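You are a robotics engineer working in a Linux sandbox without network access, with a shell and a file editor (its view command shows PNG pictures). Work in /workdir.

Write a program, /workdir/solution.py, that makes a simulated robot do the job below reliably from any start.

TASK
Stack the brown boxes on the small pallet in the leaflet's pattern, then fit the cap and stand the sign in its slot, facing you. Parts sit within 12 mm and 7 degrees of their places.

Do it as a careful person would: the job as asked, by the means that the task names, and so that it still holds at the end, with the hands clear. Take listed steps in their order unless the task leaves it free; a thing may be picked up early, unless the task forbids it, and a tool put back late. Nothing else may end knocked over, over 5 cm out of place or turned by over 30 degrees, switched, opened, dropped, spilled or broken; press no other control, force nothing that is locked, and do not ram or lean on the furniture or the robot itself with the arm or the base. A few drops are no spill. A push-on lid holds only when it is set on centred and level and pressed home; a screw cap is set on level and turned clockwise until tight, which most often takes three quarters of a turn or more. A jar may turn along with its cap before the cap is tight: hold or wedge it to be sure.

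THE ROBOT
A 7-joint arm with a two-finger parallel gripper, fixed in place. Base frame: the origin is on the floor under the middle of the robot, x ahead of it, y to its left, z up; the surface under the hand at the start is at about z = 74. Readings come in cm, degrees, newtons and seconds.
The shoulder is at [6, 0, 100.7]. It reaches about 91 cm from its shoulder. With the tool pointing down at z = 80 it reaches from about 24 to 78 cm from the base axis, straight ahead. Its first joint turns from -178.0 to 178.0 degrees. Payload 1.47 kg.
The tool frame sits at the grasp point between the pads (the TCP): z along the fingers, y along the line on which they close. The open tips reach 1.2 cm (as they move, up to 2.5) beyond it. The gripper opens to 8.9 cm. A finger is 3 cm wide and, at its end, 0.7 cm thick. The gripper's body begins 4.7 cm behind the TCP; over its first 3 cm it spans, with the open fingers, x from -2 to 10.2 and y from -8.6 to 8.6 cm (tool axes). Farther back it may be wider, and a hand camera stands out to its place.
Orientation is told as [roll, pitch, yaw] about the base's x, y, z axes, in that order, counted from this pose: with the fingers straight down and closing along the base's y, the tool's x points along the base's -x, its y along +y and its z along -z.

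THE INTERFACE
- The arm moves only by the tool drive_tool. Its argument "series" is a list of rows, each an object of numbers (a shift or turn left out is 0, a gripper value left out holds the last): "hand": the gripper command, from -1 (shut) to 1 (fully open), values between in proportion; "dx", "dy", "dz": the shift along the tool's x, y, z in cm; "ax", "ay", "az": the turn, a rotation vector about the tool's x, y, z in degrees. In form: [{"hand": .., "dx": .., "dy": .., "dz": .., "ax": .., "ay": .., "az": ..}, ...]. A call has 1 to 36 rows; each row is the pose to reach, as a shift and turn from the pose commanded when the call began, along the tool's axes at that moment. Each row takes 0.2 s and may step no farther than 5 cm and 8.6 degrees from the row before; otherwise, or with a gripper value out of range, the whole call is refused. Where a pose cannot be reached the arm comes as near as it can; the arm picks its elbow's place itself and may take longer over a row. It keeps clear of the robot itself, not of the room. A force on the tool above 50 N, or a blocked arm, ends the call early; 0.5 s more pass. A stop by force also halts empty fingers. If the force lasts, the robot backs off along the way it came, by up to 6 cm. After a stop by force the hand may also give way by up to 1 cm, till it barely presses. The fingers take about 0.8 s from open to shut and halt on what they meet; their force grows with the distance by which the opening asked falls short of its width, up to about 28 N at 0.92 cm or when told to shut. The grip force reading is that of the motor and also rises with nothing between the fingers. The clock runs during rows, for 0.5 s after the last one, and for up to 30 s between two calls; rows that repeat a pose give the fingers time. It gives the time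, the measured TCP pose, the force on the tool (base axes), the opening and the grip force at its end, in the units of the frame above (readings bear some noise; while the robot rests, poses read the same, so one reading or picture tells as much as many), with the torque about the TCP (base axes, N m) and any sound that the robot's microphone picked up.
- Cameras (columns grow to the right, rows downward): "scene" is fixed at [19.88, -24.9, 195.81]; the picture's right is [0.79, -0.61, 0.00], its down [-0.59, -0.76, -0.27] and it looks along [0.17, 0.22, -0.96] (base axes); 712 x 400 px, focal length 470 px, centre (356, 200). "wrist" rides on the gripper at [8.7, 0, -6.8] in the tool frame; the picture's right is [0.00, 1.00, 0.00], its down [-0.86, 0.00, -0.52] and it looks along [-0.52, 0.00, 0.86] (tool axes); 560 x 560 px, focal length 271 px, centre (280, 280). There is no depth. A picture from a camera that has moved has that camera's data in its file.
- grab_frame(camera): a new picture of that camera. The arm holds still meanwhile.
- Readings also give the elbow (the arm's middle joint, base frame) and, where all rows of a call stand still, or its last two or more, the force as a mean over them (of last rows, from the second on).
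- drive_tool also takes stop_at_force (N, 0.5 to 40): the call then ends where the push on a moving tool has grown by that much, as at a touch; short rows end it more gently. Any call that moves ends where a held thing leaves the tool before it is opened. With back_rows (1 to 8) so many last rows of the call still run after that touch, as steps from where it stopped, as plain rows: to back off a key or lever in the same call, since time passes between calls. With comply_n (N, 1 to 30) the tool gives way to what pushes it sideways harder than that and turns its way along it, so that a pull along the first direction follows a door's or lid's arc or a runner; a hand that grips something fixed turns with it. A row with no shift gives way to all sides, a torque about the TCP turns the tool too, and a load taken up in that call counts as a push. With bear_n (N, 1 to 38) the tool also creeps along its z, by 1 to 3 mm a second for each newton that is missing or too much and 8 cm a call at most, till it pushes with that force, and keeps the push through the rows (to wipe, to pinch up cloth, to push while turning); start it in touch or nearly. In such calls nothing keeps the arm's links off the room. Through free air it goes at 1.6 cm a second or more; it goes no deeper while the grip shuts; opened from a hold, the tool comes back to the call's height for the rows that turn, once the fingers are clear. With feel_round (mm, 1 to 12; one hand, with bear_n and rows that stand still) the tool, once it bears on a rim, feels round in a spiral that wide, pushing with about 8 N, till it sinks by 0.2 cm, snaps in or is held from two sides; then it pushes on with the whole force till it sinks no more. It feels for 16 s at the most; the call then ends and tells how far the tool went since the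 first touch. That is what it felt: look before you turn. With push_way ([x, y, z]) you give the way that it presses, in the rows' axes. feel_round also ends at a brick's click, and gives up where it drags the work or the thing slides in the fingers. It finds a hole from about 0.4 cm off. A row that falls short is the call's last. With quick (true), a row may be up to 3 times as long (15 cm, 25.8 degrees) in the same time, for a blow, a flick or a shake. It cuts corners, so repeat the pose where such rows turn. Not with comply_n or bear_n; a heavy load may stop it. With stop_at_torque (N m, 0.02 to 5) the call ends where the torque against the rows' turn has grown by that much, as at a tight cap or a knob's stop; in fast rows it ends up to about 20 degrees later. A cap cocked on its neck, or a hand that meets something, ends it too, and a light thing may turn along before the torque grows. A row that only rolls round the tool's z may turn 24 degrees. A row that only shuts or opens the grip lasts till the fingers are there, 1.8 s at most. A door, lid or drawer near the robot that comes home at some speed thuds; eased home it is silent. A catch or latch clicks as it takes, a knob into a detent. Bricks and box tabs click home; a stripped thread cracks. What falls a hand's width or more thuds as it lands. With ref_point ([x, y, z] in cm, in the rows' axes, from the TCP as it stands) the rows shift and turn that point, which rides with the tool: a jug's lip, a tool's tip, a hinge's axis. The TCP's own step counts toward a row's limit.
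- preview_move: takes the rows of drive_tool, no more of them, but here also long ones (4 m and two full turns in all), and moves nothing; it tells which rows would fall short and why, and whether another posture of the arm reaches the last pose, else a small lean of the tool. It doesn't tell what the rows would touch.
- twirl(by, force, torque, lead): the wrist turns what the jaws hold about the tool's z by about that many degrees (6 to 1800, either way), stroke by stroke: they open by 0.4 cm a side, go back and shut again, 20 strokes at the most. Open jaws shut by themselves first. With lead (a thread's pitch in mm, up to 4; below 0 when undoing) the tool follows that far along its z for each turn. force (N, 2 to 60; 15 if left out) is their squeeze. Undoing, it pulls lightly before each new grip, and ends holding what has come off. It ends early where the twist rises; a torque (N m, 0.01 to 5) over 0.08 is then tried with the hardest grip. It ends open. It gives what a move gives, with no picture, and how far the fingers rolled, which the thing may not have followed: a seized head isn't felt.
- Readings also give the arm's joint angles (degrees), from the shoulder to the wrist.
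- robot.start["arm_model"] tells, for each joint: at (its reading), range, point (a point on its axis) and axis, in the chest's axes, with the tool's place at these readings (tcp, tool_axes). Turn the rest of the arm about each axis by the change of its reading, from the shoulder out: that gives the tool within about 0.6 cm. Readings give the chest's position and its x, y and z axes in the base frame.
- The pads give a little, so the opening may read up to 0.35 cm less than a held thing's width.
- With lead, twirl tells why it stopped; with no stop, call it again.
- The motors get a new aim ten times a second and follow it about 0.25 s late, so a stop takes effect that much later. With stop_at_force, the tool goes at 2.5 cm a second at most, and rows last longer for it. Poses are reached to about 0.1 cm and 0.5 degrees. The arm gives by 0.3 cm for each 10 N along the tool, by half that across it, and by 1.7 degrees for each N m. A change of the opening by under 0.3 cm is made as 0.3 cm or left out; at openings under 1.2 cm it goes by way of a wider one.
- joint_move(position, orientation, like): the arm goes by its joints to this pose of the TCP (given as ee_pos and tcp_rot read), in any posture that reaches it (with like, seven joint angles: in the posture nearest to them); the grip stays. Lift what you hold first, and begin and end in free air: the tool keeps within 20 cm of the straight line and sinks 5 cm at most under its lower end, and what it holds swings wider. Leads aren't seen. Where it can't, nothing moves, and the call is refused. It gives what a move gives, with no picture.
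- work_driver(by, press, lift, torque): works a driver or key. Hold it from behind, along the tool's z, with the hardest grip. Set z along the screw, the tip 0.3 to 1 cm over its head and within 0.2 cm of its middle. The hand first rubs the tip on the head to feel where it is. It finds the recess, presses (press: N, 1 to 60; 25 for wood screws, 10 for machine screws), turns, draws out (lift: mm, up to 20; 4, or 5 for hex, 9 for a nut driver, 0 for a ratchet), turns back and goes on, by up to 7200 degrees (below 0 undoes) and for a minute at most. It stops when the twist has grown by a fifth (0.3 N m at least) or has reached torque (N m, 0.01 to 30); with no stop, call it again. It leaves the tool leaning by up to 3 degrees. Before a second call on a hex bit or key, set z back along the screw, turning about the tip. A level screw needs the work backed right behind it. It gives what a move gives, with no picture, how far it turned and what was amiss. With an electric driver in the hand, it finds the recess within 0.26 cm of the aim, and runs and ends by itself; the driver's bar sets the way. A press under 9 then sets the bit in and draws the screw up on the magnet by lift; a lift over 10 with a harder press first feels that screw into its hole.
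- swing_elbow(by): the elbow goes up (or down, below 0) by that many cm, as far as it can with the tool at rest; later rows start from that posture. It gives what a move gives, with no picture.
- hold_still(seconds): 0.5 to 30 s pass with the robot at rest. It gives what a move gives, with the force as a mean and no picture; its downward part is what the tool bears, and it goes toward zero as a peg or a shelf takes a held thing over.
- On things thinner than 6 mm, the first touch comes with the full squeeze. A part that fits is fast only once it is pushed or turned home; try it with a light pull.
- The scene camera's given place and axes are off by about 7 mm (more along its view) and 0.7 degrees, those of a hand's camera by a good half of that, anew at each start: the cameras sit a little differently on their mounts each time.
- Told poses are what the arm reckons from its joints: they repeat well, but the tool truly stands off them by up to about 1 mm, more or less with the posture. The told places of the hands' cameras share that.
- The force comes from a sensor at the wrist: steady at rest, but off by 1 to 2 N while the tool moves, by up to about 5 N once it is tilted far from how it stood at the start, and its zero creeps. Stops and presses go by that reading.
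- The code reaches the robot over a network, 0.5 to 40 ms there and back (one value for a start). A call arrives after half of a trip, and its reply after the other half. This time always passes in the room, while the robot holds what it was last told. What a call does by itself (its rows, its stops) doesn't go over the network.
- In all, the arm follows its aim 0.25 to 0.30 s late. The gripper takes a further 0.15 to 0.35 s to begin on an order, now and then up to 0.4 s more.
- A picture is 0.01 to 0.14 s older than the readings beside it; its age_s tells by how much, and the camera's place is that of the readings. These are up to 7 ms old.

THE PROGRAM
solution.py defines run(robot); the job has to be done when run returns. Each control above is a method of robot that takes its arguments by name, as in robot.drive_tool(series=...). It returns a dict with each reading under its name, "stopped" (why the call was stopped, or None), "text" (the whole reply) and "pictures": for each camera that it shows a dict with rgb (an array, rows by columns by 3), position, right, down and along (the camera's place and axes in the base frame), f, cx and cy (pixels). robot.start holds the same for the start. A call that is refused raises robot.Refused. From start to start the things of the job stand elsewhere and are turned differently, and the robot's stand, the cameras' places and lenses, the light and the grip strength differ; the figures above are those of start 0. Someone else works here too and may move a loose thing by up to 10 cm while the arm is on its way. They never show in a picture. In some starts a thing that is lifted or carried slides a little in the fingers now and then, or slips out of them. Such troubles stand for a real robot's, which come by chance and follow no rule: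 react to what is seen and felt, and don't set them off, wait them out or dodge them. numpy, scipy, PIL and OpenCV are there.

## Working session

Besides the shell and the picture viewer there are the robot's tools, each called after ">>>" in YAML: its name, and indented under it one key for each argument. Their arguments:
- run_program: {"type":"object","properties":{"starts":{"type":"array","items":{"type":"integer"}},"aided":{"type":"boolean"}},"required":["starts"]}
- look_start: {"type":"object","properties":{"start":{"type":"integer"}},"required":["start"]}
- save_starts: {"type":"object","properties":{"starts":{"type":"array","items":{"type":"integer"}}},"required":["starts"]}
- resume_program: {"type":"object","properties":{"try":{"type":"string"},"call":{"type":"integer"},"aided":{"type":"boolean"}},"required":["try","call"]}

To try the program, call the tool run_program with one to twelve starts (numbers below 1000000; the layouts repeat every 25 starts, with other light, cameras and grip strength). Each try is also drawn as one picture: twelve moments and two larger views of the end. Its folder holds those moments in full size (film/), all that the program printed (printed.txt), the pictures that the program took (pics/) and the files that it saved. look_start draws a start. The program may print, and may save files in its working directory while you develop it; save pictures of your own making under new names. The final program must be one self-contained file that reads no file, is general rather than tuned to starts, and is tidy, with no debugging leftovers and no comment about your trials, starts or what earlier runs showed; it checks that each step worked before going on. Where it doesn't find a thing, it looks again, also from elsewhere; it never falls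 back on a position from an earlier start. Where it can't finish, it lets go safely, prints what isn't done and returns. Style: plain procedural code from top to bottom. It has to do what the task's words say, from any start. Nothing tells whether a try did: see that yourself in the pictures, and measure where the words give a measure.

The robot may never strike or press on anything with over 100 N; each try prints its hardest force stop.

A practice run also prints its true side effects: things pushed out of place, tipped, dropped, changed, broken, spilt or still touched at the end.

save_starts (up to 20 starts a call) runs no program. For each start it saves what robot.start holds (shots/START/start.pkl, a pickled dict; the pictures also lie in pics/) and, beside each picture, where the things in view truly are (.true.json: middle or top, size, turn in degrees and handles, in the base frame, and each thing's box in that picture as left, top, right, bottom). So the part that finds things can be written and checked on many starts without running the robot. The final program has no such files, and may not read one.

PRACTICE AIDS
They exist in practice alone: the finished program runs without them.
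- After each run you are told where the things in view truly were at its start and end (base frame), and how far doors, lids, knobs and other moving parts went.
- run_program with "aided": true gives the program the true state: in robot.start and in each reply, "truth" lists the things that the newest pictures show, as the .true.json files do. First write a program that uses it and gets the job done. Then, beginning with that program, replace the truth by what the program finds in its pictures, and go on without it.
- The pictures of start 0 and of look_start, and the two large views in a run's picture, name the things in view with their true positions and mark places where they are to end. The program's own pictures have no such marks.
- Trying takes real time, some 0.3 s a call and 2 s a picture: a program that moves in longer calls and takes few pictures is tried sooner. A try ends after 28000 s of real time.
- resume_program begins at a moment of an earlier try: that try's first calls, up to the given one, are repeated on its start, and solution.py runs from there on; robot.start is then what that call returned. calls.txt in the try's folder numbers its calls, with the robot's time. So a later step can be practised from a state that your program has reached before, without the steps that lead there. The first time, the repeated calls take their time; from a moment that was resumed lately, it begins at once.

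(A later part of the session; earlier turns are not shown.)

View /workdir/pics/sheet0.png

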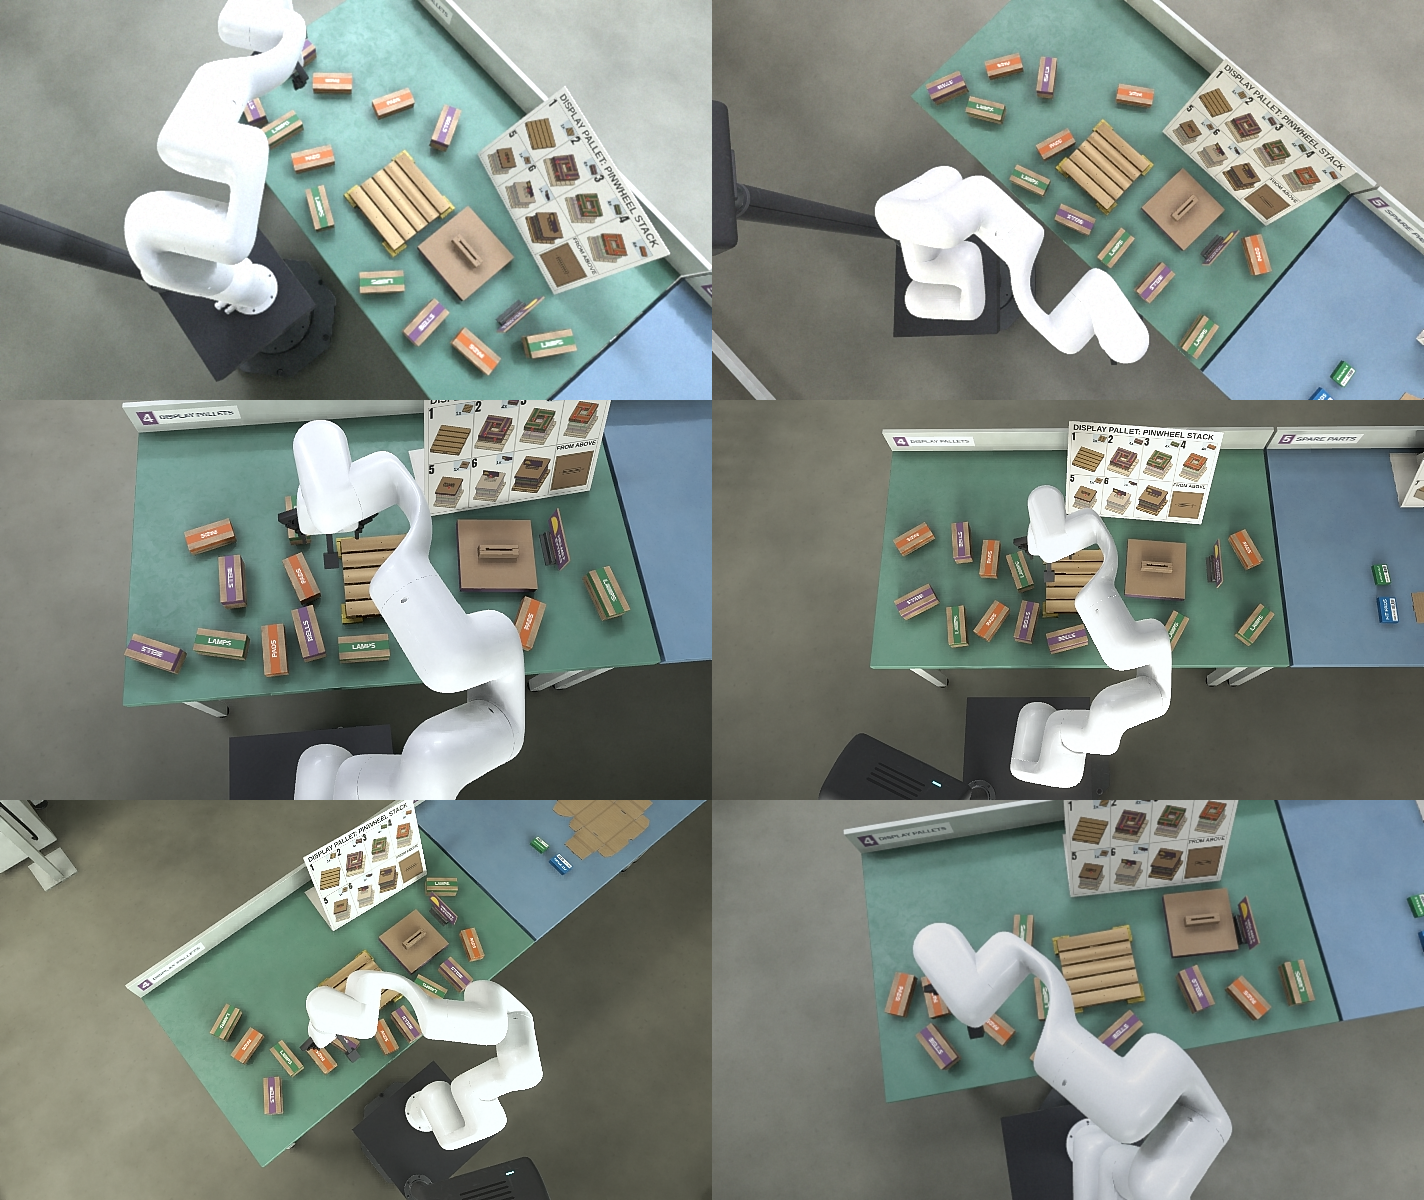

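View /workdir/pics/sheet6.png

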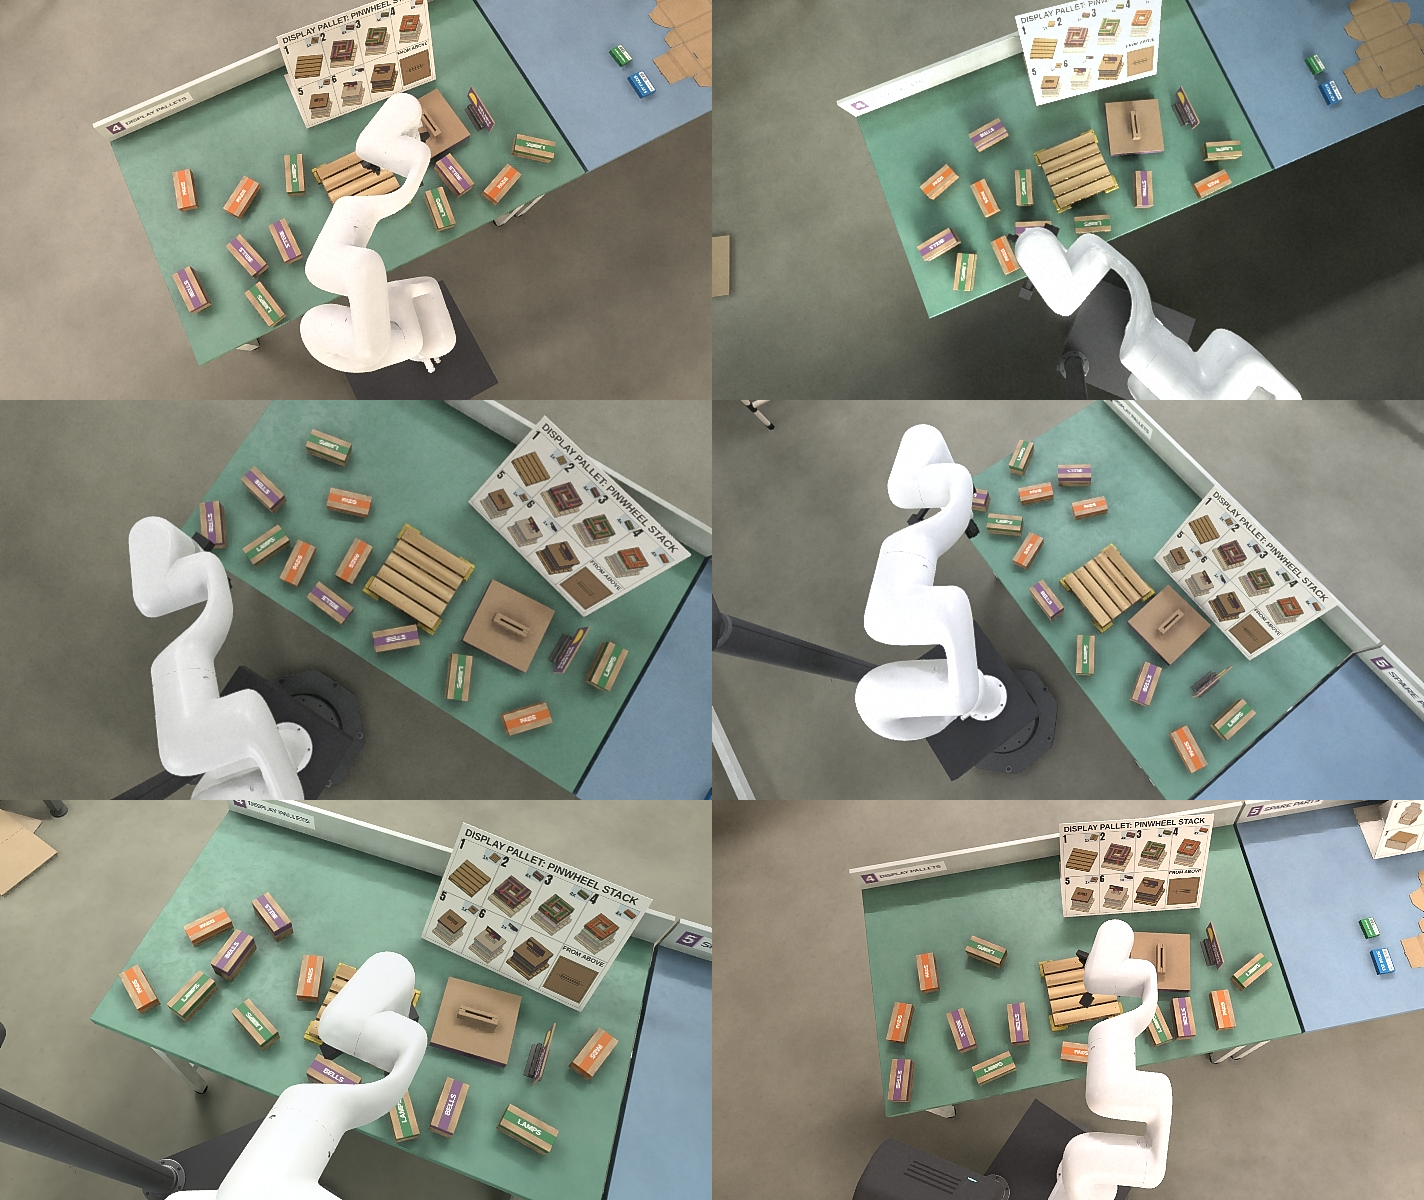

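View /workdir/pics/sheet12.png

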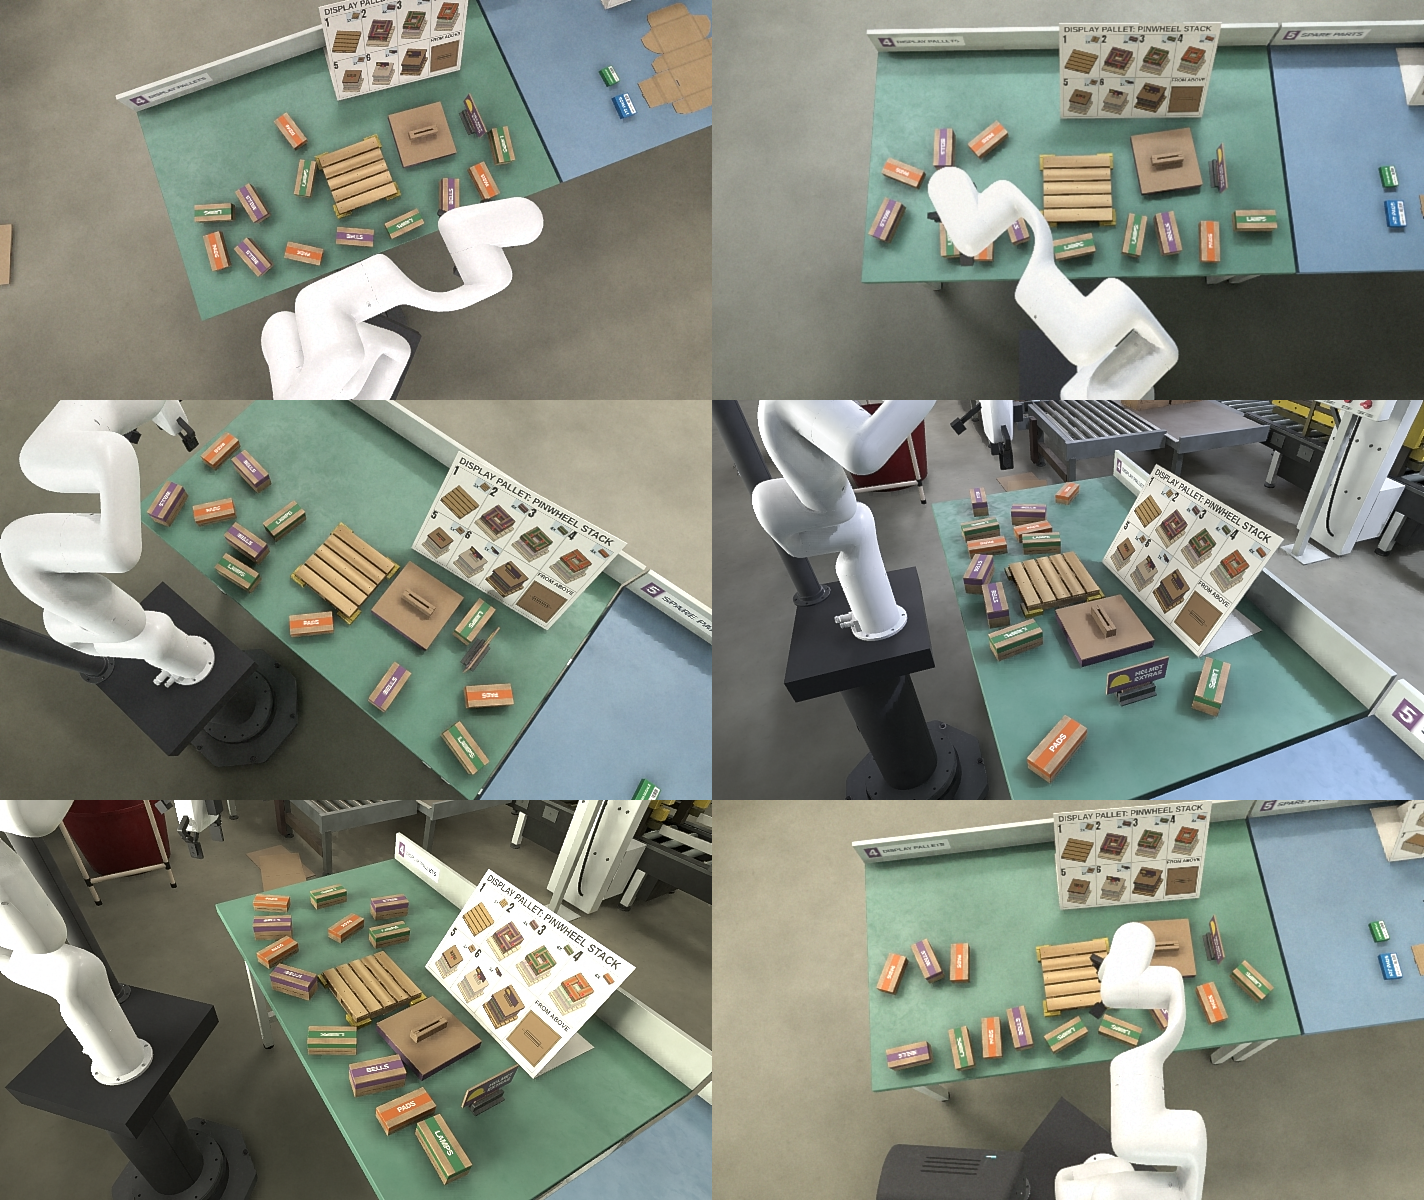

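View /workdir/pics/sheet18.png

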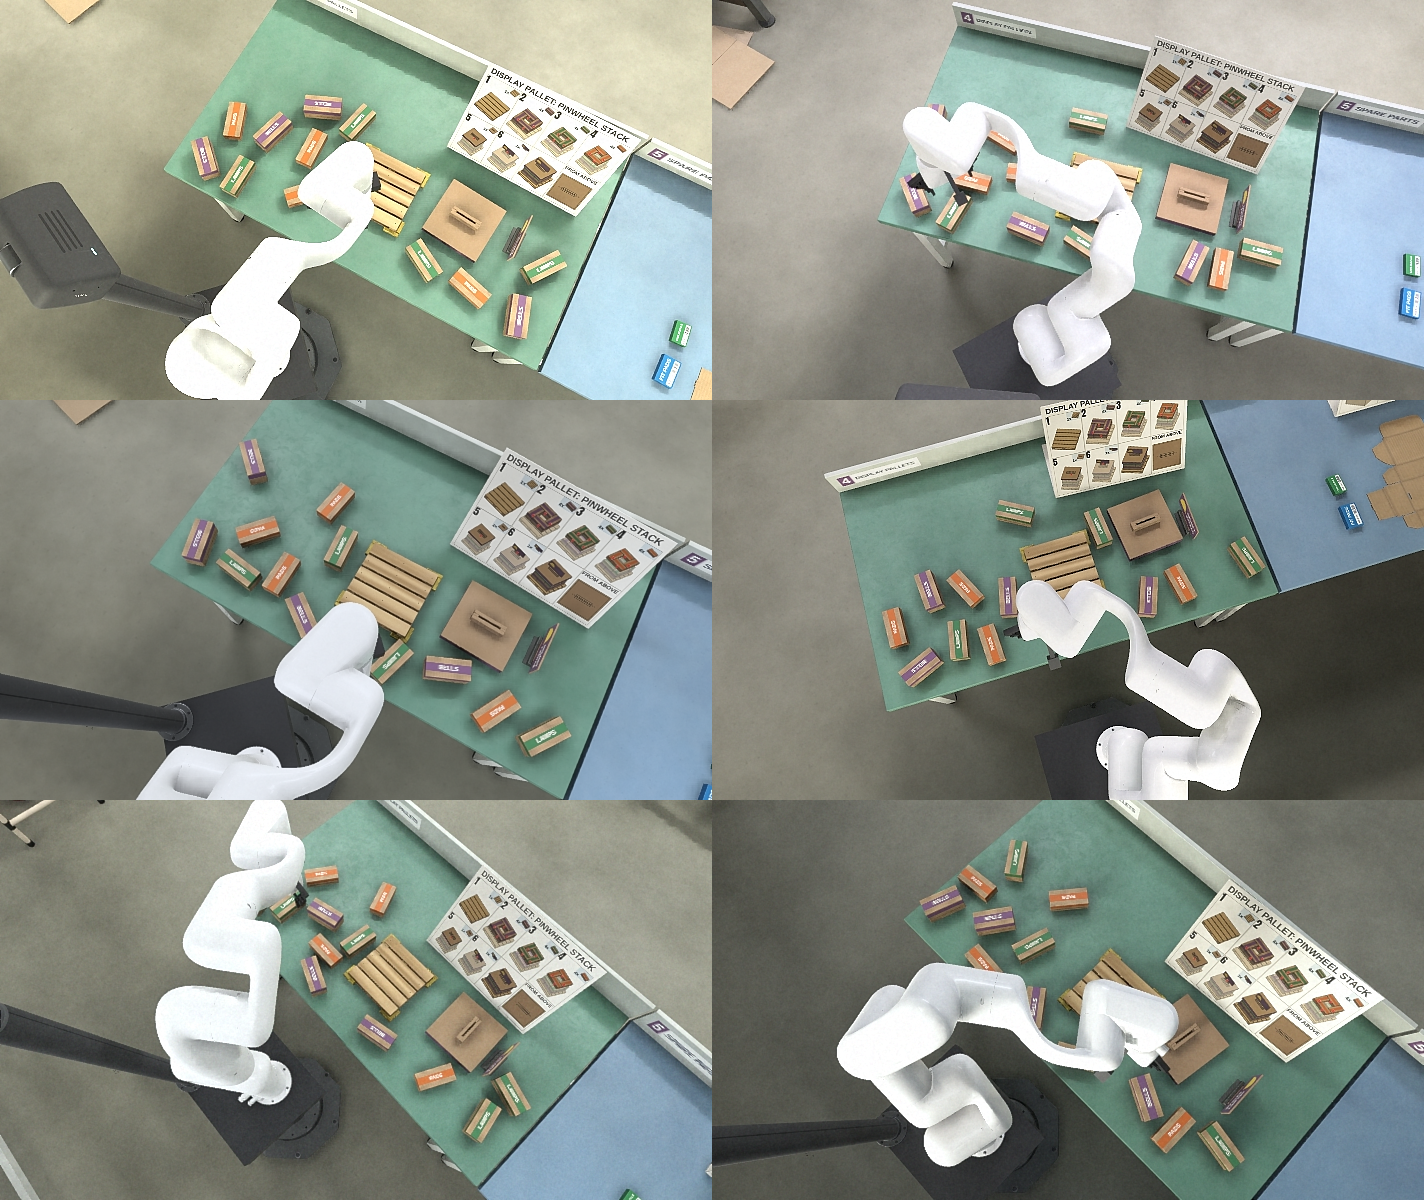

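```bash
cd /workdir; grep -v "box \[" survey.txt | cut -c1-110 | sed 's/== \([0-9]*\).*/== \1/' | awk '{printf "%s%s", ($1=="==")?"\n":" |", $0}' | sed 's/  */ /g; s/\[17.5, 17.5, 4.7\]//; s/\[13.0, 0.4, 8.2\]//; s/\[19.0, 19.0, 3.0\]//; s/ 0 \[74.[04], [0-9.]*\]//g'; echo; grep "box \[" survey.txt | sed 's/.*r=//' | sort -n | awk '{a[NR]=$1} END{for(i=1;i<=8;i++)printf "%s ",a[i]; print "..."; for(i=NR-30;i<=NR;i++)printf "%s ",a[i]}'; grep "box \[" survey.txt | awk '{print $1,$2,$6,$7,$8}' | sort | uniq -c
```

```text
== 0 | pallet cap [54.7, -26.1, 76.3]  -89.0 r=55.3 | header sign [54.0, -45.5, 78.5]  0.0 r=66.1 | small pallet [50.0, -5.0, 75.5]  -90.0 r=44.3
== 1 | pallet cap [72.1, 21.6, 76.3]  -138.0 r=69.5 | header sign [81.0, 9.6, 78.5]  45.0 r=75.6
== 2 | pallet cap [53.1, -41.8, 76.3]  -95.0 r=63.0 | header sign [54.0, -55.5, 78.5]  0.0 r=73.4 | small pallet [50.0, -15.0, 75.5]  -90.0 r=46.5
== 3 | pallet cap [53.8, -33.0, 76.3]  -95.0 r=58.1 | header sign [54.0, -50.5, 78.5]  0.0 r=69.7 | small pallet [50.0, -10.0, 75.5]  -90.0 r=45.1 | leaflet [80.4, -27.8, 87.3] [42.0, 19.3, 26.5] -95.0 r=79.4
== 4 | pallet cap [52.1, -35.7, 76.3]  -90.0 r=58.3 | header sign [54.0, -50.5, 78.5]  0.0 r=69.7 | small pallet [50.0, -10.0, 75.5]  -90.0 r=45.1
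== 5 | pallet cap [57.7, -39.5, 76.3]  86.0 r=65.1 | header sign [54.0, -50.5, 78.5]  0.0 r=69.7 | small pallet [50.0, -10.0, 75.5]  -90.0 r=45.1
== 6 | pallet cap [57.3, -30.8, 76.3]  -175.0 r=59.8 | header sign [54.0, -45.5, 78.5]  0.0 r=66.1 | small pallet [50.0, -5.0, 75.5]  -90.0 r=44.3 | leaflet [81.4, -20.4, 87.3] [42.0, 19.3, 26.5] -94.0 r=78.1
== 7 | pallet cap [66.6, 26.4, 76.3]  -153.0 r=66.1 | header sign [77.4, 13.1, 78.5]  45.0 r=72.6 | small pallet [45.9, 38.9, 75.5]  -45.0 r=55.7
== 8 | pallet cap [61.8, -30.4, 76.3]  -85.0 r=63.5 | header sign [64.0, -45.5, 78.5]  0.0 r=73.7
== 9 | pallet cap [62.1, -15.7, 76.3]  5.0 r=58.3 | header sign [59.0, -35.5, 78.5]  0.0 r=63.8
== 10 | pallet cap [65.8, 23.6, 76.3]  -41.0 r=64.3 | header sign [73.9, 9.6, 78.5]  45.0 r=68.6 | small pallet [42.4, 35.4, 75.5]  -45.0 r=50.8
== 11 | pallet cap [69.6, 13.5, 76.3]  31.0 r=65.0 | header sign [81.0, 2.5, 78.5]  45.0 r=75.0 | small pallet [49.5, 28.3, 75.5]  -45.0 r=51.9 | leaflet [86.6, 34.8, 87.3] [42.0, 19.3, 26.5] -52.0 r=87.8
== 12 | pallet cap [73.7, 11.5, 76.3]  -50.0 r=68.7 | header sign [84.5, -1.0, 78.5]  45.0 r=78.5 | small pallet [53.0, 24.8, 75.5]  -45.0 r=53.1
== 13 | pallet cap [62.9, -20.8, 76.3]  -82.0 r=60.6 | header sign [59.0, -35.5, 78.5]  0.0 r=63.8 | small pallet [55.0, 5.0, 75.5]  -90.0 r=49.3
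== 14 | pallet cap [54.8, -35.9, 76.3]  -87.0 r=60.6 | header sign [54.0, -55.5, 78.5]  0.0 r=73.4
== 15 | pallet cap [55.2, -21.4, 76.3]  -90.0 r=53.7 | header sign [54.0, -40.5, 78.5]  0.0 r=62.8 | small pallet [50.0, 0.0, 75.5]  -90.0 r=44.0
== 16 | pallet cap [70.2, 26.5, 76.3]  49.0 r=69.5 | header sign [84.5, 13.1, 78.5]  45.0 r=79.6
== 17 | pallet cap [67.3, 24.2, 76.3]  -49.0 r=65.9 | header sign [77.4, 13.1, 78.5]  45.0 r=72.6 | small pallet [45.9, 38.9, 75.5]  -45.0 r=55.7
== 18 | pallet cap [69.1, 19.6, 76.3]  -51.0 r=66.1 | header sign [81.0, 9.6, 78.5]  45.0 r=75.6 | small pallet [49.5, 35.4, 75.5]  -45.0 r=56.1
== 19 | pallet cap [20.2, -57.7, 76.3]  -137.0 r=59.4 | header sign [9.6, -66.8, 78.5]  -45.0 r=66.9
== 20 | pallet cap [70.8, 19.5, 76.3]  -47.0 r=67.7 | header sign [81.0, 9.6, 78.5]  45.0 r=75.6 | small pallet [49.5, 35.4, 75.5]  -45.0 r=56.1
== 21 | pallet cap [66.7, -28.1, 76.3]  -85.0 r=66.9 | header sign [64.0, -40.5, 78.5]  0.0 r=70.7 | small pallet [60.0, 0.0, 75.5]  -90.0 r=54.0
== 22 | pallet cap [59.3, -28.5, 76.3]  -177.0 r=60.4 | header sign [59.0, -40.5, 78.5]  0.0 r=66.7 | small pallet [55.0, 0.0, 75.5]  -90.0 r=49.0
== 23 | pallet cap [60.4, -20.9, 76.3]  170.0 r=58.3 | header sign [59.0, -40.5, 78.5]  0.0 r=66.7 | small pallet [55.0, 0.0, 75.5]  -90.0 r=49.0 | leaflet [84.0, -23.5, 87.3] [42.0, 19.3, 26.5] -88.0 r=81.5
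== 24 | pallet cap [62.7, -24.1, 76.3]  9.0 r=61.6 | header sign [59.0, -40.5, 78.5]  0.0 r=66.7 | small pallet [55.0, 0.0, 75.5]  -90.0 r=49.0
25.6 26.2 26.7 26.8 27.1 27.5 27.9 28.1 ...
73.7 74.1 74.6 74.6 75.5 75.8 76.0 76.0 76.3 77.1 77.1 77.2 77.2 77.2 77.7 78.3 78.6 79.3 79.4 79.9 80.2 80.4 80.4 80.8 81.2 81.3 81.6 82.1 83.6 86.9 87.1     100 bell box [11.0, 5.0, 5.2]
    100 lamp box [11.0, 5.0, 4.2]
    100 pad box [11.0, 5.0, 3.2]
```

```bash
cd /workdir; cat > solution.py <<'E'
import numpy as np, json
from scipy.spatial.transform import Rotation as Rot
R0=np.diag([-1.,1,-1])
CP=np.array([8.7,0,-6.8]); CR=np.array([[0,1,0],[-0.8562,0,-0.5167],[-0.5167,0,0.8562]]).T
def rpy(R): return Rot.from_matrix(R@R0.T).as_euler('xyz',degrees=True).tolist()
def look(robot,cam,at,down):
    cam=np.array(cam,float); a=np.array(at,float)-cam; a/=np.linalg.norm(a)
    d=np.array(down,float); d-=a*(a@d); d/=np.linalg.norm(d); r=np.cross(d,a)
    R=np.array([r,d,a]).T@CR.T
    p=cam-R@CP
    try:
        o=robot.joint_move(position=p.tolist(),orientation=rpy(R))
        print(p.round(1),o['text'])
        o=robot.grab_frame(camera='wrist')
        print(o['text']); print(o.keys())
        print([ (t['name'],t.get('centre'),t.get('size'),t.get('yaw')) for t in o.get('truth',[]) if 'box' not in t['name']])
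    except robot.Refused as e: print('refused',p,e)
def run(robot):
    print(robot.start.get('truth'))
    look(robot,[45,-5,115],[50,-5,77],[0,-1,0])
    look(robot,[56,-22,106],[80,-22,82],[0,0,-1])
    look(robot,[62,-13,106],[80,-13,84],[0,0,-1])
    look(robot,[62,-31,106],[80,-31,84],[0,0,-1])
    look(robot,[58,-31,98],[74,-31,76],[0,0,-1])
    look(robot,[58,-13,98],[74,-13,76],[0,0,-1])
    look(robot,[58,-26,100],[54,-26,76],[-1,0,0])
    look(robot,[54,-25,97],[54,-38,74],[0,0,-1])
    look(robot,[54,-62,97],[54,-50,74],[0,0,-1])
    robot.grab_frame(camera='scene')
E
```

```text
(no output)
```

>>> run_program:
  starts: [0]
  aided: true

```text
start 0: the program ran to its end; ended at 17 s after 18 calls; force stops 0; side effects: none; picture: runs/004_start0/film.png
truly, at the start (base frame, cm): bell box middle [73.0, 3.3, 76.6], turned -149.0 degrees; bell box middle [53.4, 46.3, 76.6], turned -176.0 degrees; bell box middle [35.2, -33.1, 76.6], turned 7.0 degrees; bell box middle [34.6, 41.4, 76.6], turned -104.0 degrees; lamp box middle [32.0, 6.0, 76.1], turned -112.0 degrees; lamp box middle [37.1, 30.6, 76.1], turned -3.0 degrees; lamp box middle [32.8, -18.9, 76.1], turned 145.0 degrees; lamp box middle [55.9, -55.4, 76.1], turned -28.0 degrees; pad box middle [38.9, 18.5, 75.6], turned -23.0 degrees; pad box middle [66.7, 18.2, 75.6], turned -16.0 degrees; pad box middle [57.0, 33.7, 75.6], turned 141.0 degrees; pad box middle [40.6, -45.8, 75.6], turned 100.0 degrees; pallet cap middle [54.7, -26.1, 76.3], turned -89.0 degrees; header sign middle [54.0, -45.5, 78.5], turned 0.0 degrees; small pallet middle [50.0, -5.0, 75.5], turned -90.0 degrees
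truly, at the end (base frame, cm): bell box middle [73.0, 3.3, 76.6], turned -149.0 degrees; bell box middle [53.4, 46.3, 76.6], turned -176.0 degrees; bell box middle [35.2, -33.1, 76.6], turned 7.0 degrees; bell box middle [34.6, 41.4, 76.6], turned -104.0 degrees; lamp box middle [32.0, 6.0, 76.1], turned -112.0 degrees; lamp box middle [32.8, -18.9, 76.1], turned 145.0 degrees; lamp box middle [55.9, -55.4, 76.1], turned -28.0 degrees; pad box middle [38.9, 18.5, 75.6], turned -23.0 degrees; pad box middle [66.7, 18.2, 75.6], turned -16.0 degrees; pad box middle [57.0, 33.7, 75.6], turned 141.0 degrees; pad box middle [40.6, -45.8, 75.6], turned 100.0 degrees; pallet cap middle [54.7, -26.1, 76.3], turned -89.0 degrees; header sign middle [54.0, -45.5, 78.5], turned 0.0 degrees; small pallet middle [50.0, -5.0, 75.5], turned -90.0 degrees; leaflet middle [80.3, -30.1, 87.3], turned -104.0 degrees
 1.0]]
taken
dict_keys(['stopped', 'text', 'taken', 'truth', 'pictures'])
[('pallet cap', [54.7, -26.1, 76.3], [17.5, 17.5, 4.7], -89.0), ('header sign', [54.0, -45.5, 78.5], [13.0, 0.4, 8.2], 0.0), ('leaflet', [80.3, -30.1, 87.3], [42.0, 19.3, 26.5], -104.0), ('small pallet', [50.0, -5.0, 75.5], [19.0, 19.0, 3.0], -90.0)]
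[ 60.9 -13.   87.3] time: 11.0
ee_pos: [60.92, -13.11, 87.34]
tcp_rot: [-0.1, 67.1, 179.9]
wrist_force: [-0.4, -0.2, 0.1]
ft_torque: [0.01, -0.06, 0.1]
grip_width: 8.88
finger_force: 0.1
joint angles: [96.6, -66.2, -107.3, 143.8, 8.1, -50.6, -70.3]
elbow: [14.11, -26.72, 111.11]
chest position: [-0.0, 0.01, 100.7]
chest axes: [[1.0, 0.0001, 0.0], [-0.0001, 1.0, 0.0], [0.0, 0.0, 1.0]]
taken
dict_keys(['stopped', 'text', 'taken', 'truth', 'pictures'])
[('pallet cap', [54.7, -26.1, 76.3], [17.5, 17.5, 4.7], -89.0), ('header sign', [54.0, -45.5, 78.5], [13.0, 0.4, 8.2], 0.0), ('small pallet', [50.0, -5.0, 75.5], [19.0, 19.0, 3.0], -90.0), ('leaflet', [80.3, -30.1, 87.3], [42.0, 19.3, 26.5], -104.0)]
[ 52.4 -26.   90.5] time: 13.6
ee_pos: [52.43, -26.03, 90.49]
tcp_rot: [-0.1, 21.9, -179.8]
wrist_force: [-0.2, 0.1, 0.4]
ft_torque: [0.0, -0.03, 0.01]
grip_width: 8.88
finger_force: 0.1
joint angles: [16.0, 9.0, -48.8, 126.3, 34.5, 33.4, -58.3]
elbow: [14.8, -1.6, 129.1]
chest position: [-0.0, 0.0, 100.7]
chest axes: [[1.0, 0.0, 0.0], [0.0, 1.0, 0.0], [0.0, 0.0, 1.0]]
taken
dict_keys(['stopped', 'text', 'taken', 'truth', 'pictures'])
[('pallet cap', [54.7, -26.1, 76.3], [17.5, 17.5, 4.7], -89.0), ('header sign', [54.0, -45.5, 78.5], [13.0, 0.4, 8.2], 0.0), ('small pallet', [50.0, -5.0, 75.5], [19.0, 19.0, 3.0], -90.0), ('leaflet', [80.3, -30.1, 87.3], [42.0, 19.3, 26.5], -104.0)]
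[ 54.  -26.7  86.1] time: 17.4
ee_pos: [53.99, -26.66, 86.13]
tcp_rot: [-0.4, 60.6, 89.4]
wrist_force: [0.4, 0.4, -0.2]
ft_torque: [-0.07, -0.01, -0.03]
grip_width: 8.88
finger_force: 0.0
joint angles: [53.6, 59.1, -72.7, 125.1, -13.2, 24.7, 99.3]
elbow: [25.41, 17.91, 114.4]
chest position: [-0.0, 0.0, 100.7]
chest axes: [[1.0, 0.0, 0.0], [0.0, 1.0, 0.0], [0.0, 0.0, 1.0]]
taken
dict_keys(['stopped', 'text', 'taken', 'truth', 'pictures'])
[('pallet cap', [54.7, -26.1, 76.3], [17.5, 17.5, 4.7], -89.0), ('header sign', [54.0, -45.5, 78.5], [13.0, 0.4, 8.2], 0.0), ('small pallet', [50.0, -5.0, 75.5], [19.0, 19.0, 3.0], -90.0), ('leaflet', [80.3, -30.1, 87.3], [42.0, 19.3, 26.5], -104.0)]
refused [ 54.         -60.71654663  86.03233217] it found no way there; nothing moved
```

```bash
cd /workdir; ls runs/004_start0 runs/004_start0/pics; cat runs/004_start0/calls.txt | cut -c1-200; grep refused runs/004_start0/printed.txt; cat > mont.py <<'E'
import sys,numpy as np
from PIL import Image
out=sys.argv[1]; n=int(sys.argv[2]); sc=float(sys.argv[3]); fs=sys.argv[4:]
ims=[Image.open(f).convert('RGB') for f in fs]
ims=[i.resize((int(i.width*sc),int(i.height*sc)),Image.LANCZOS) for i in ims]
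w=max(i.width for i in ims);h=max(i.height for i in ims)
M=Image.new('RGB',(w*n,h*((len(ims)+n-1)//n)))
for k,i in enumerate(ims): M.paste(i,(k%n*w,k//n*h))
M.save(out)
E
python3 mont.py pics/m.png 3 1 runs/004_start0/pics/*wrist.png
```

```text
runs/004_start0:
calls.txt
film
film.png
pics
printed.txt
solution.py

runs/004_start0/pics:
000_scene.json
000_scene.png
000_wrist.json
000_wrist.png
002_wrist.json
002_wrist.png
005_wrist.json
005_wrist.png
007_wrist.json
007_wrist.png
009_wrist.json
009_wrist.png
011_wrist.json
011_wrist.png
013_wrist.json
013_wrist.png
016_wrist.json
016_wrist.png
018_wrist.json
018_wrist.png
020_scene.json
020_scene.png
1 2.2 s joint_move
2 2.2 s grab_frame
3 6.0 s joint_move
4 6.1 s grab_frame
5 7.2 s joint_move
6 7.3 s grab_frame
7 8.7 s joint_move
8 8.7 s grab_frame
9 9.6 s joint_move
10 9.7 s grab_frame
11 11.0 s joint_move
12 11.0 s grab_frame
13 13.6 s joint_move
14 13.6 s grab_frame
15 17.4 s joint_move
16 17.4 s grab_frame
17 17.5 s grab_frame
refused [ 54.         -60.71654663  86.03233217] it found no way there; nothing moved
```

View /workdir/pics/m.png

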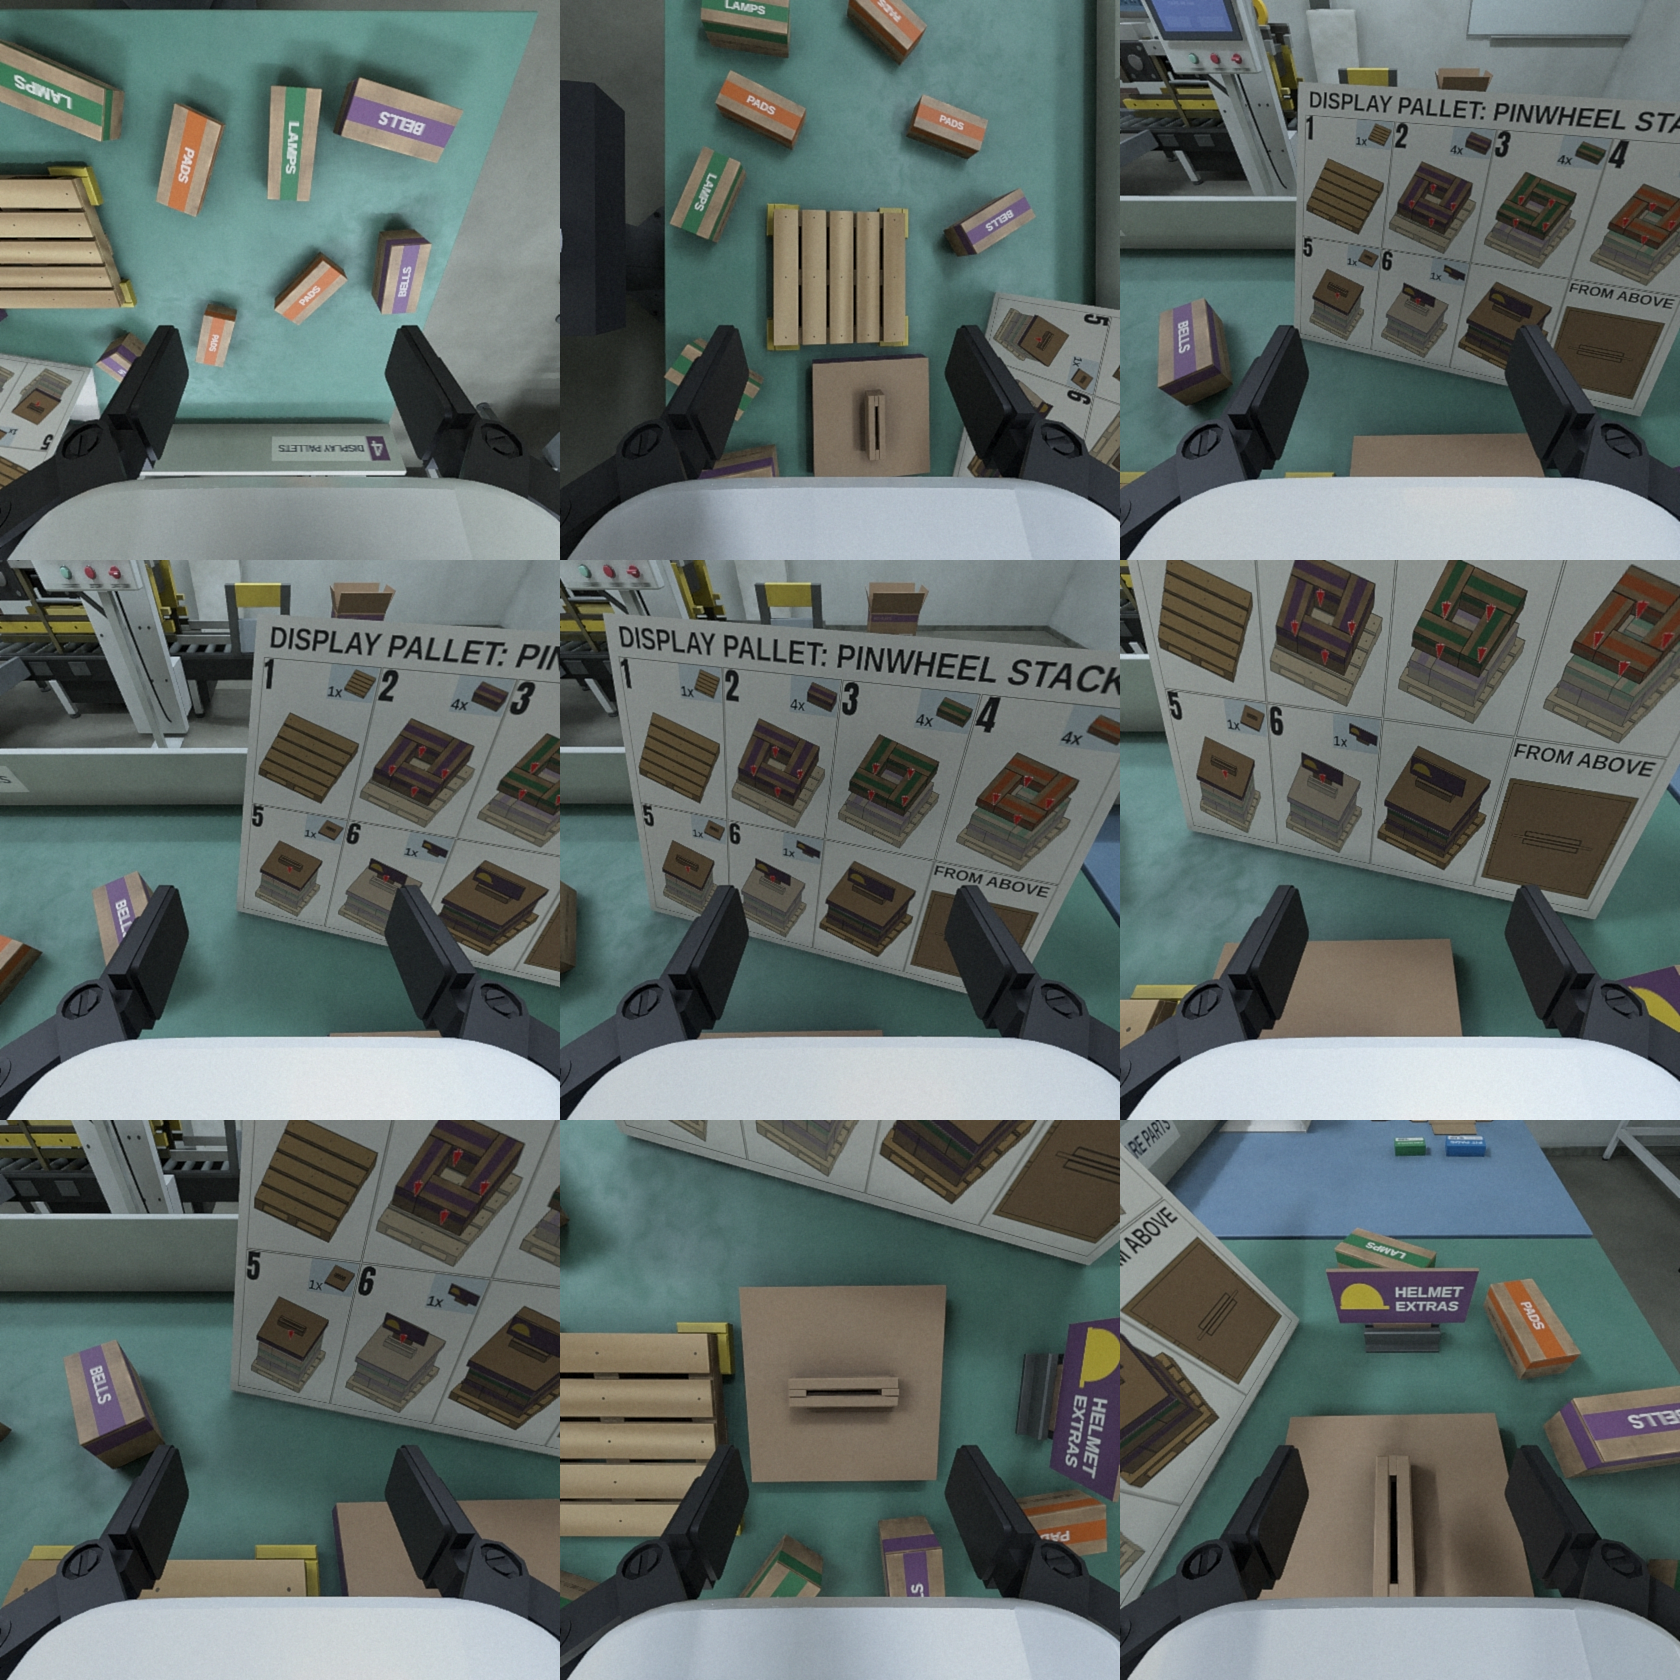

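```bash
cd /workdir; python3 -c "
from PIL import Image, ImageEnhance
a=Image.open('runs/004_start0/pics/011_wrist.png').convert('RGB').crop((130,0,560,170)).resize((1720,680),Image.LANCZOS)
b=Image.open('runs/004_start0/pics/009_wrist.png').convert('RGB').crop((160,145,530,315)).resize((1720,790),Image.LANCZOS)
M=Image.new('RGB',(1720,1470));M.paste(a,(0,0));M.paste(b,(0,680))
ImageEnhance.Brightness(M).enhance(2.0).save('pics/m.png')"
```

```text
(no output)
```

View /workdir/pics/m.png

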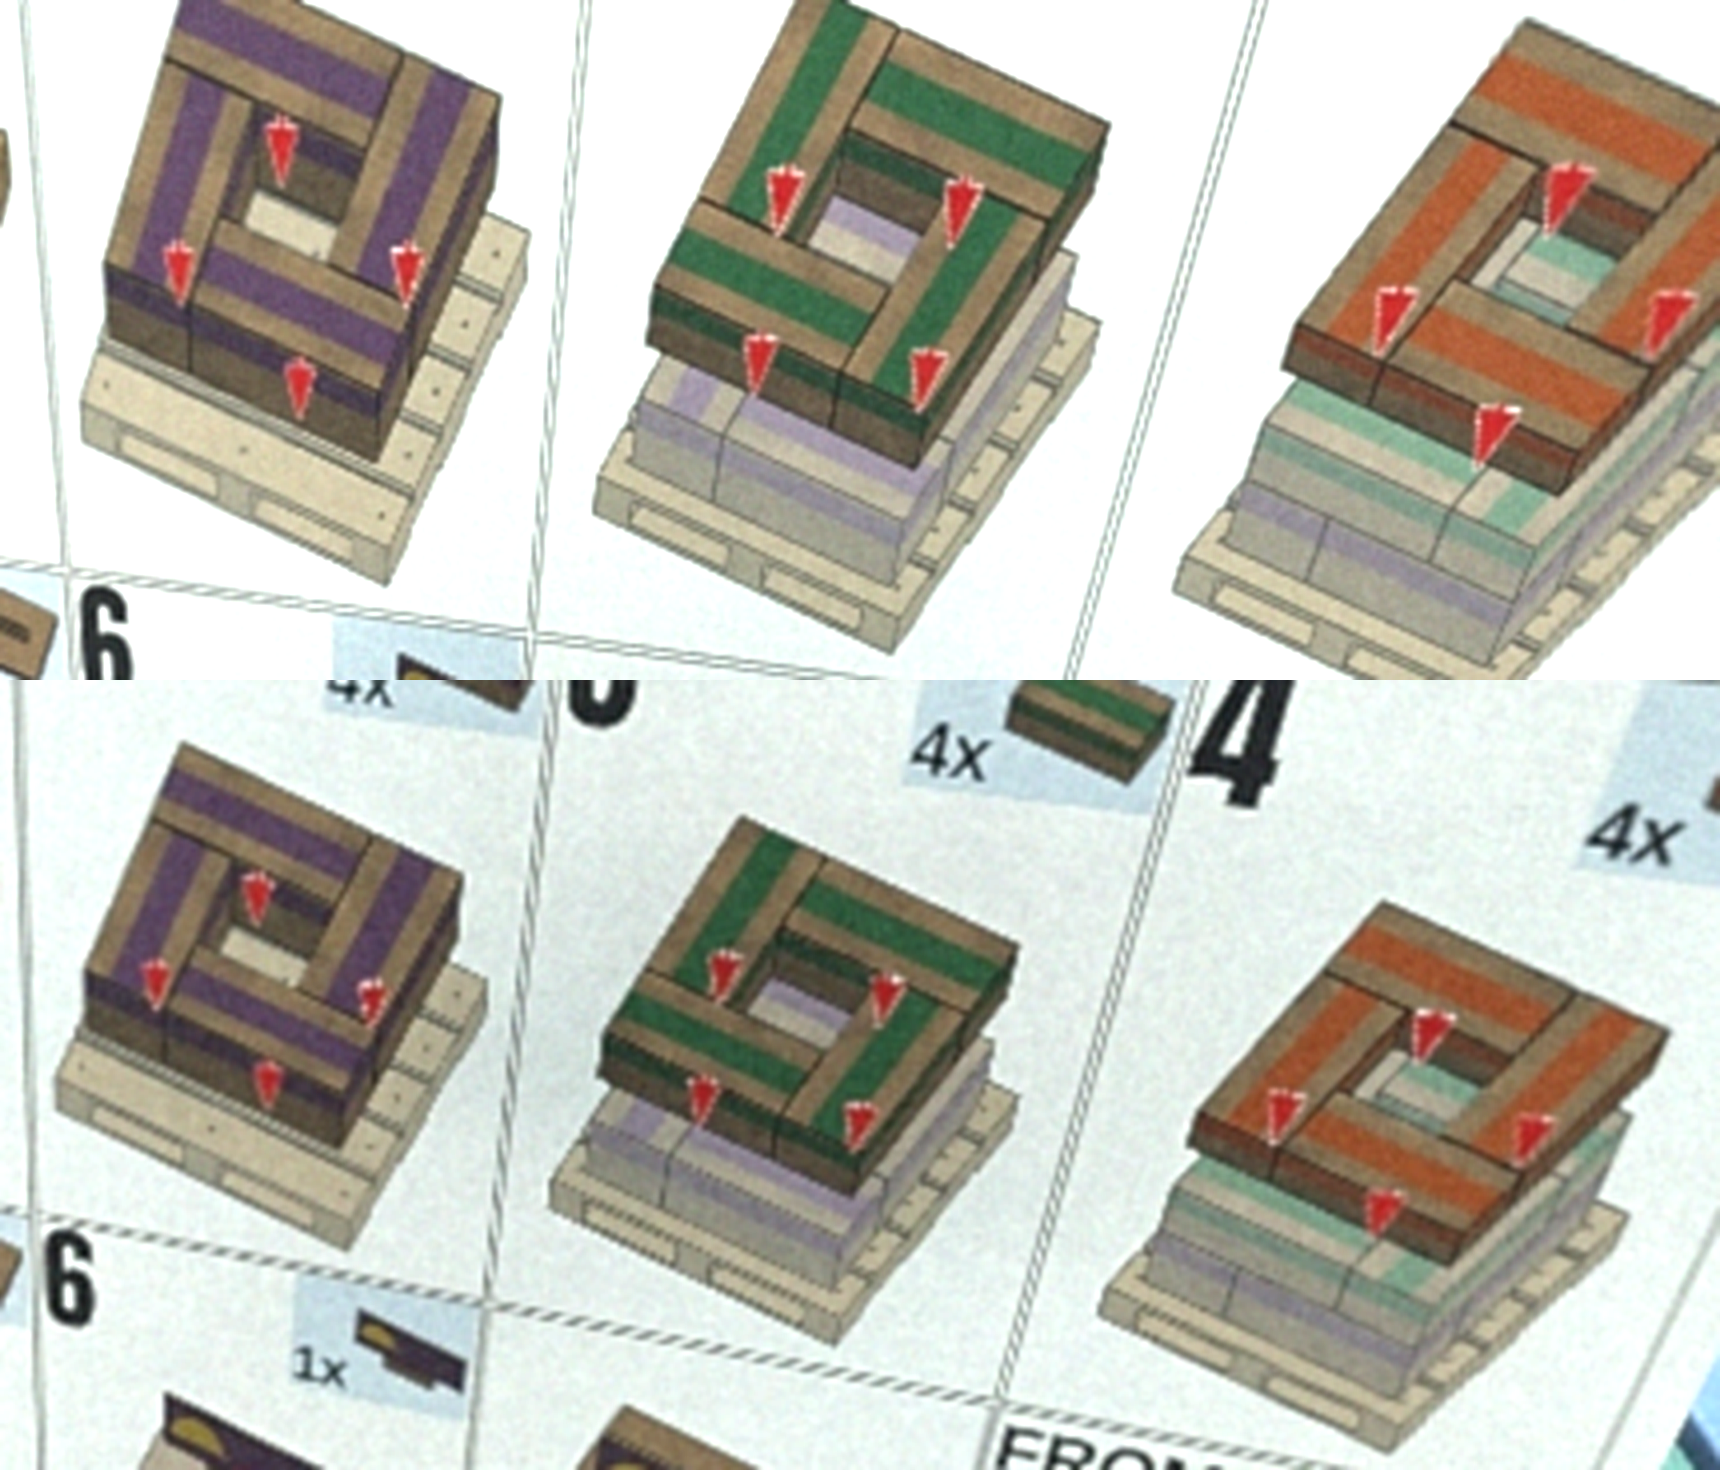

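```bash
cd /workdir; cat > t.py <<'E'
import pickle,numpy as np,cv2
from PIL import Image
from scipy.spatial.transform import Rotation as Rot
np.set_printoptions(precision=3,suppress=True,linewidth=200)
R0=np.diag([-1.,1,-1])
ims=[]
for s in range(25):
    d=pickle.load(open(f'shots/{s}/start.pkl','rb'))
    w=d['pictures']['wrist']; m=d['arm_model']
    R=Rot.from_euler('xyz',d['tcp_rot'],degrees=True).as_matrix()@R0
    if s<10: print(s,R.T@(w['position']-d['ee_pos']),R.T@w['along'],R.T@w['right'],w['f'],w['cx'],w['age_s'],np.array(m['tcp'])+[0,0,100.7]-d['ee_pos'])
    ims.append(w['rgb'])
Image.fromarray(np.vstack([np.hstack(ims[i:i+4]) for i in (2,6,14)])).resize((1680,1260)).save('pics/m.png')
E
python3 t.py
```

```text
0 [ 8.6  -0.07 -6.83] [-0.517  0.001  0.856] [ 0.001  1.    -0.   ] 271.0 280.0 0.035 [-0.01  0.01  0.01]
1 [ 8.72  -0.045 -6.78 ] [-0.518  0.     0.855] [-0.  1. -0.] 271.0 280.0 0.048 [ 0.01 -0.02  0.  ]
2 [ 8.58 -0.01 -6.82] [-0.516  0.002  0.856] [-0.     1.    -0.002] 271.0 280.0 0.021 [-0.01  0.   -0.01]
3 [ 8.6   -0.055 -6.83 ] [-0.517  0.001  0.856] [ 0.     1.    -0.001] 271.0 280.0 0.056 [0.01 0.03 0.  ]
4 [ 8.69  0.05 -6.82] [-0.516 -0.002  0.857] [-0.002  1.     0.001] 271.0 280.0 0.052 [0.01 0.01 0.  ]
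5 [ 8.62  0.1  -6.81] [-0.518  0.001  0.856] [0.001 1.    0.   ] 271.0 280.0 0.037 [0.   0.02 0.  ]
6 [ 8.65 -0.08 -6.83] [-0.516  0.002  0.856] [ 0.001  1.    -0.002] 271.0 280.0 0.133 [-0.01  0.02  0.  ]
7 [ 8.59 -0.07 -6.8 ] [-0.517 -0.     0.856] [0.001 1.    0.   ] 271.0 280.0 0.036 [ 0.02 -0.02  0.  ]
8 [ 8.71   0.007 -6.82 ] [-0.516 -0.001  0.856] [-0.001  1.     0.001] 271.0 280.0 0.034 [0.   0.01 0.  ]
9 [ 8.65 -0.09 -6.83] [-0.516  0.001  0.857] [-0.001  1.    -0.001] 271.0 280.0 0.04 [-0.01  0.02  0.01]
```

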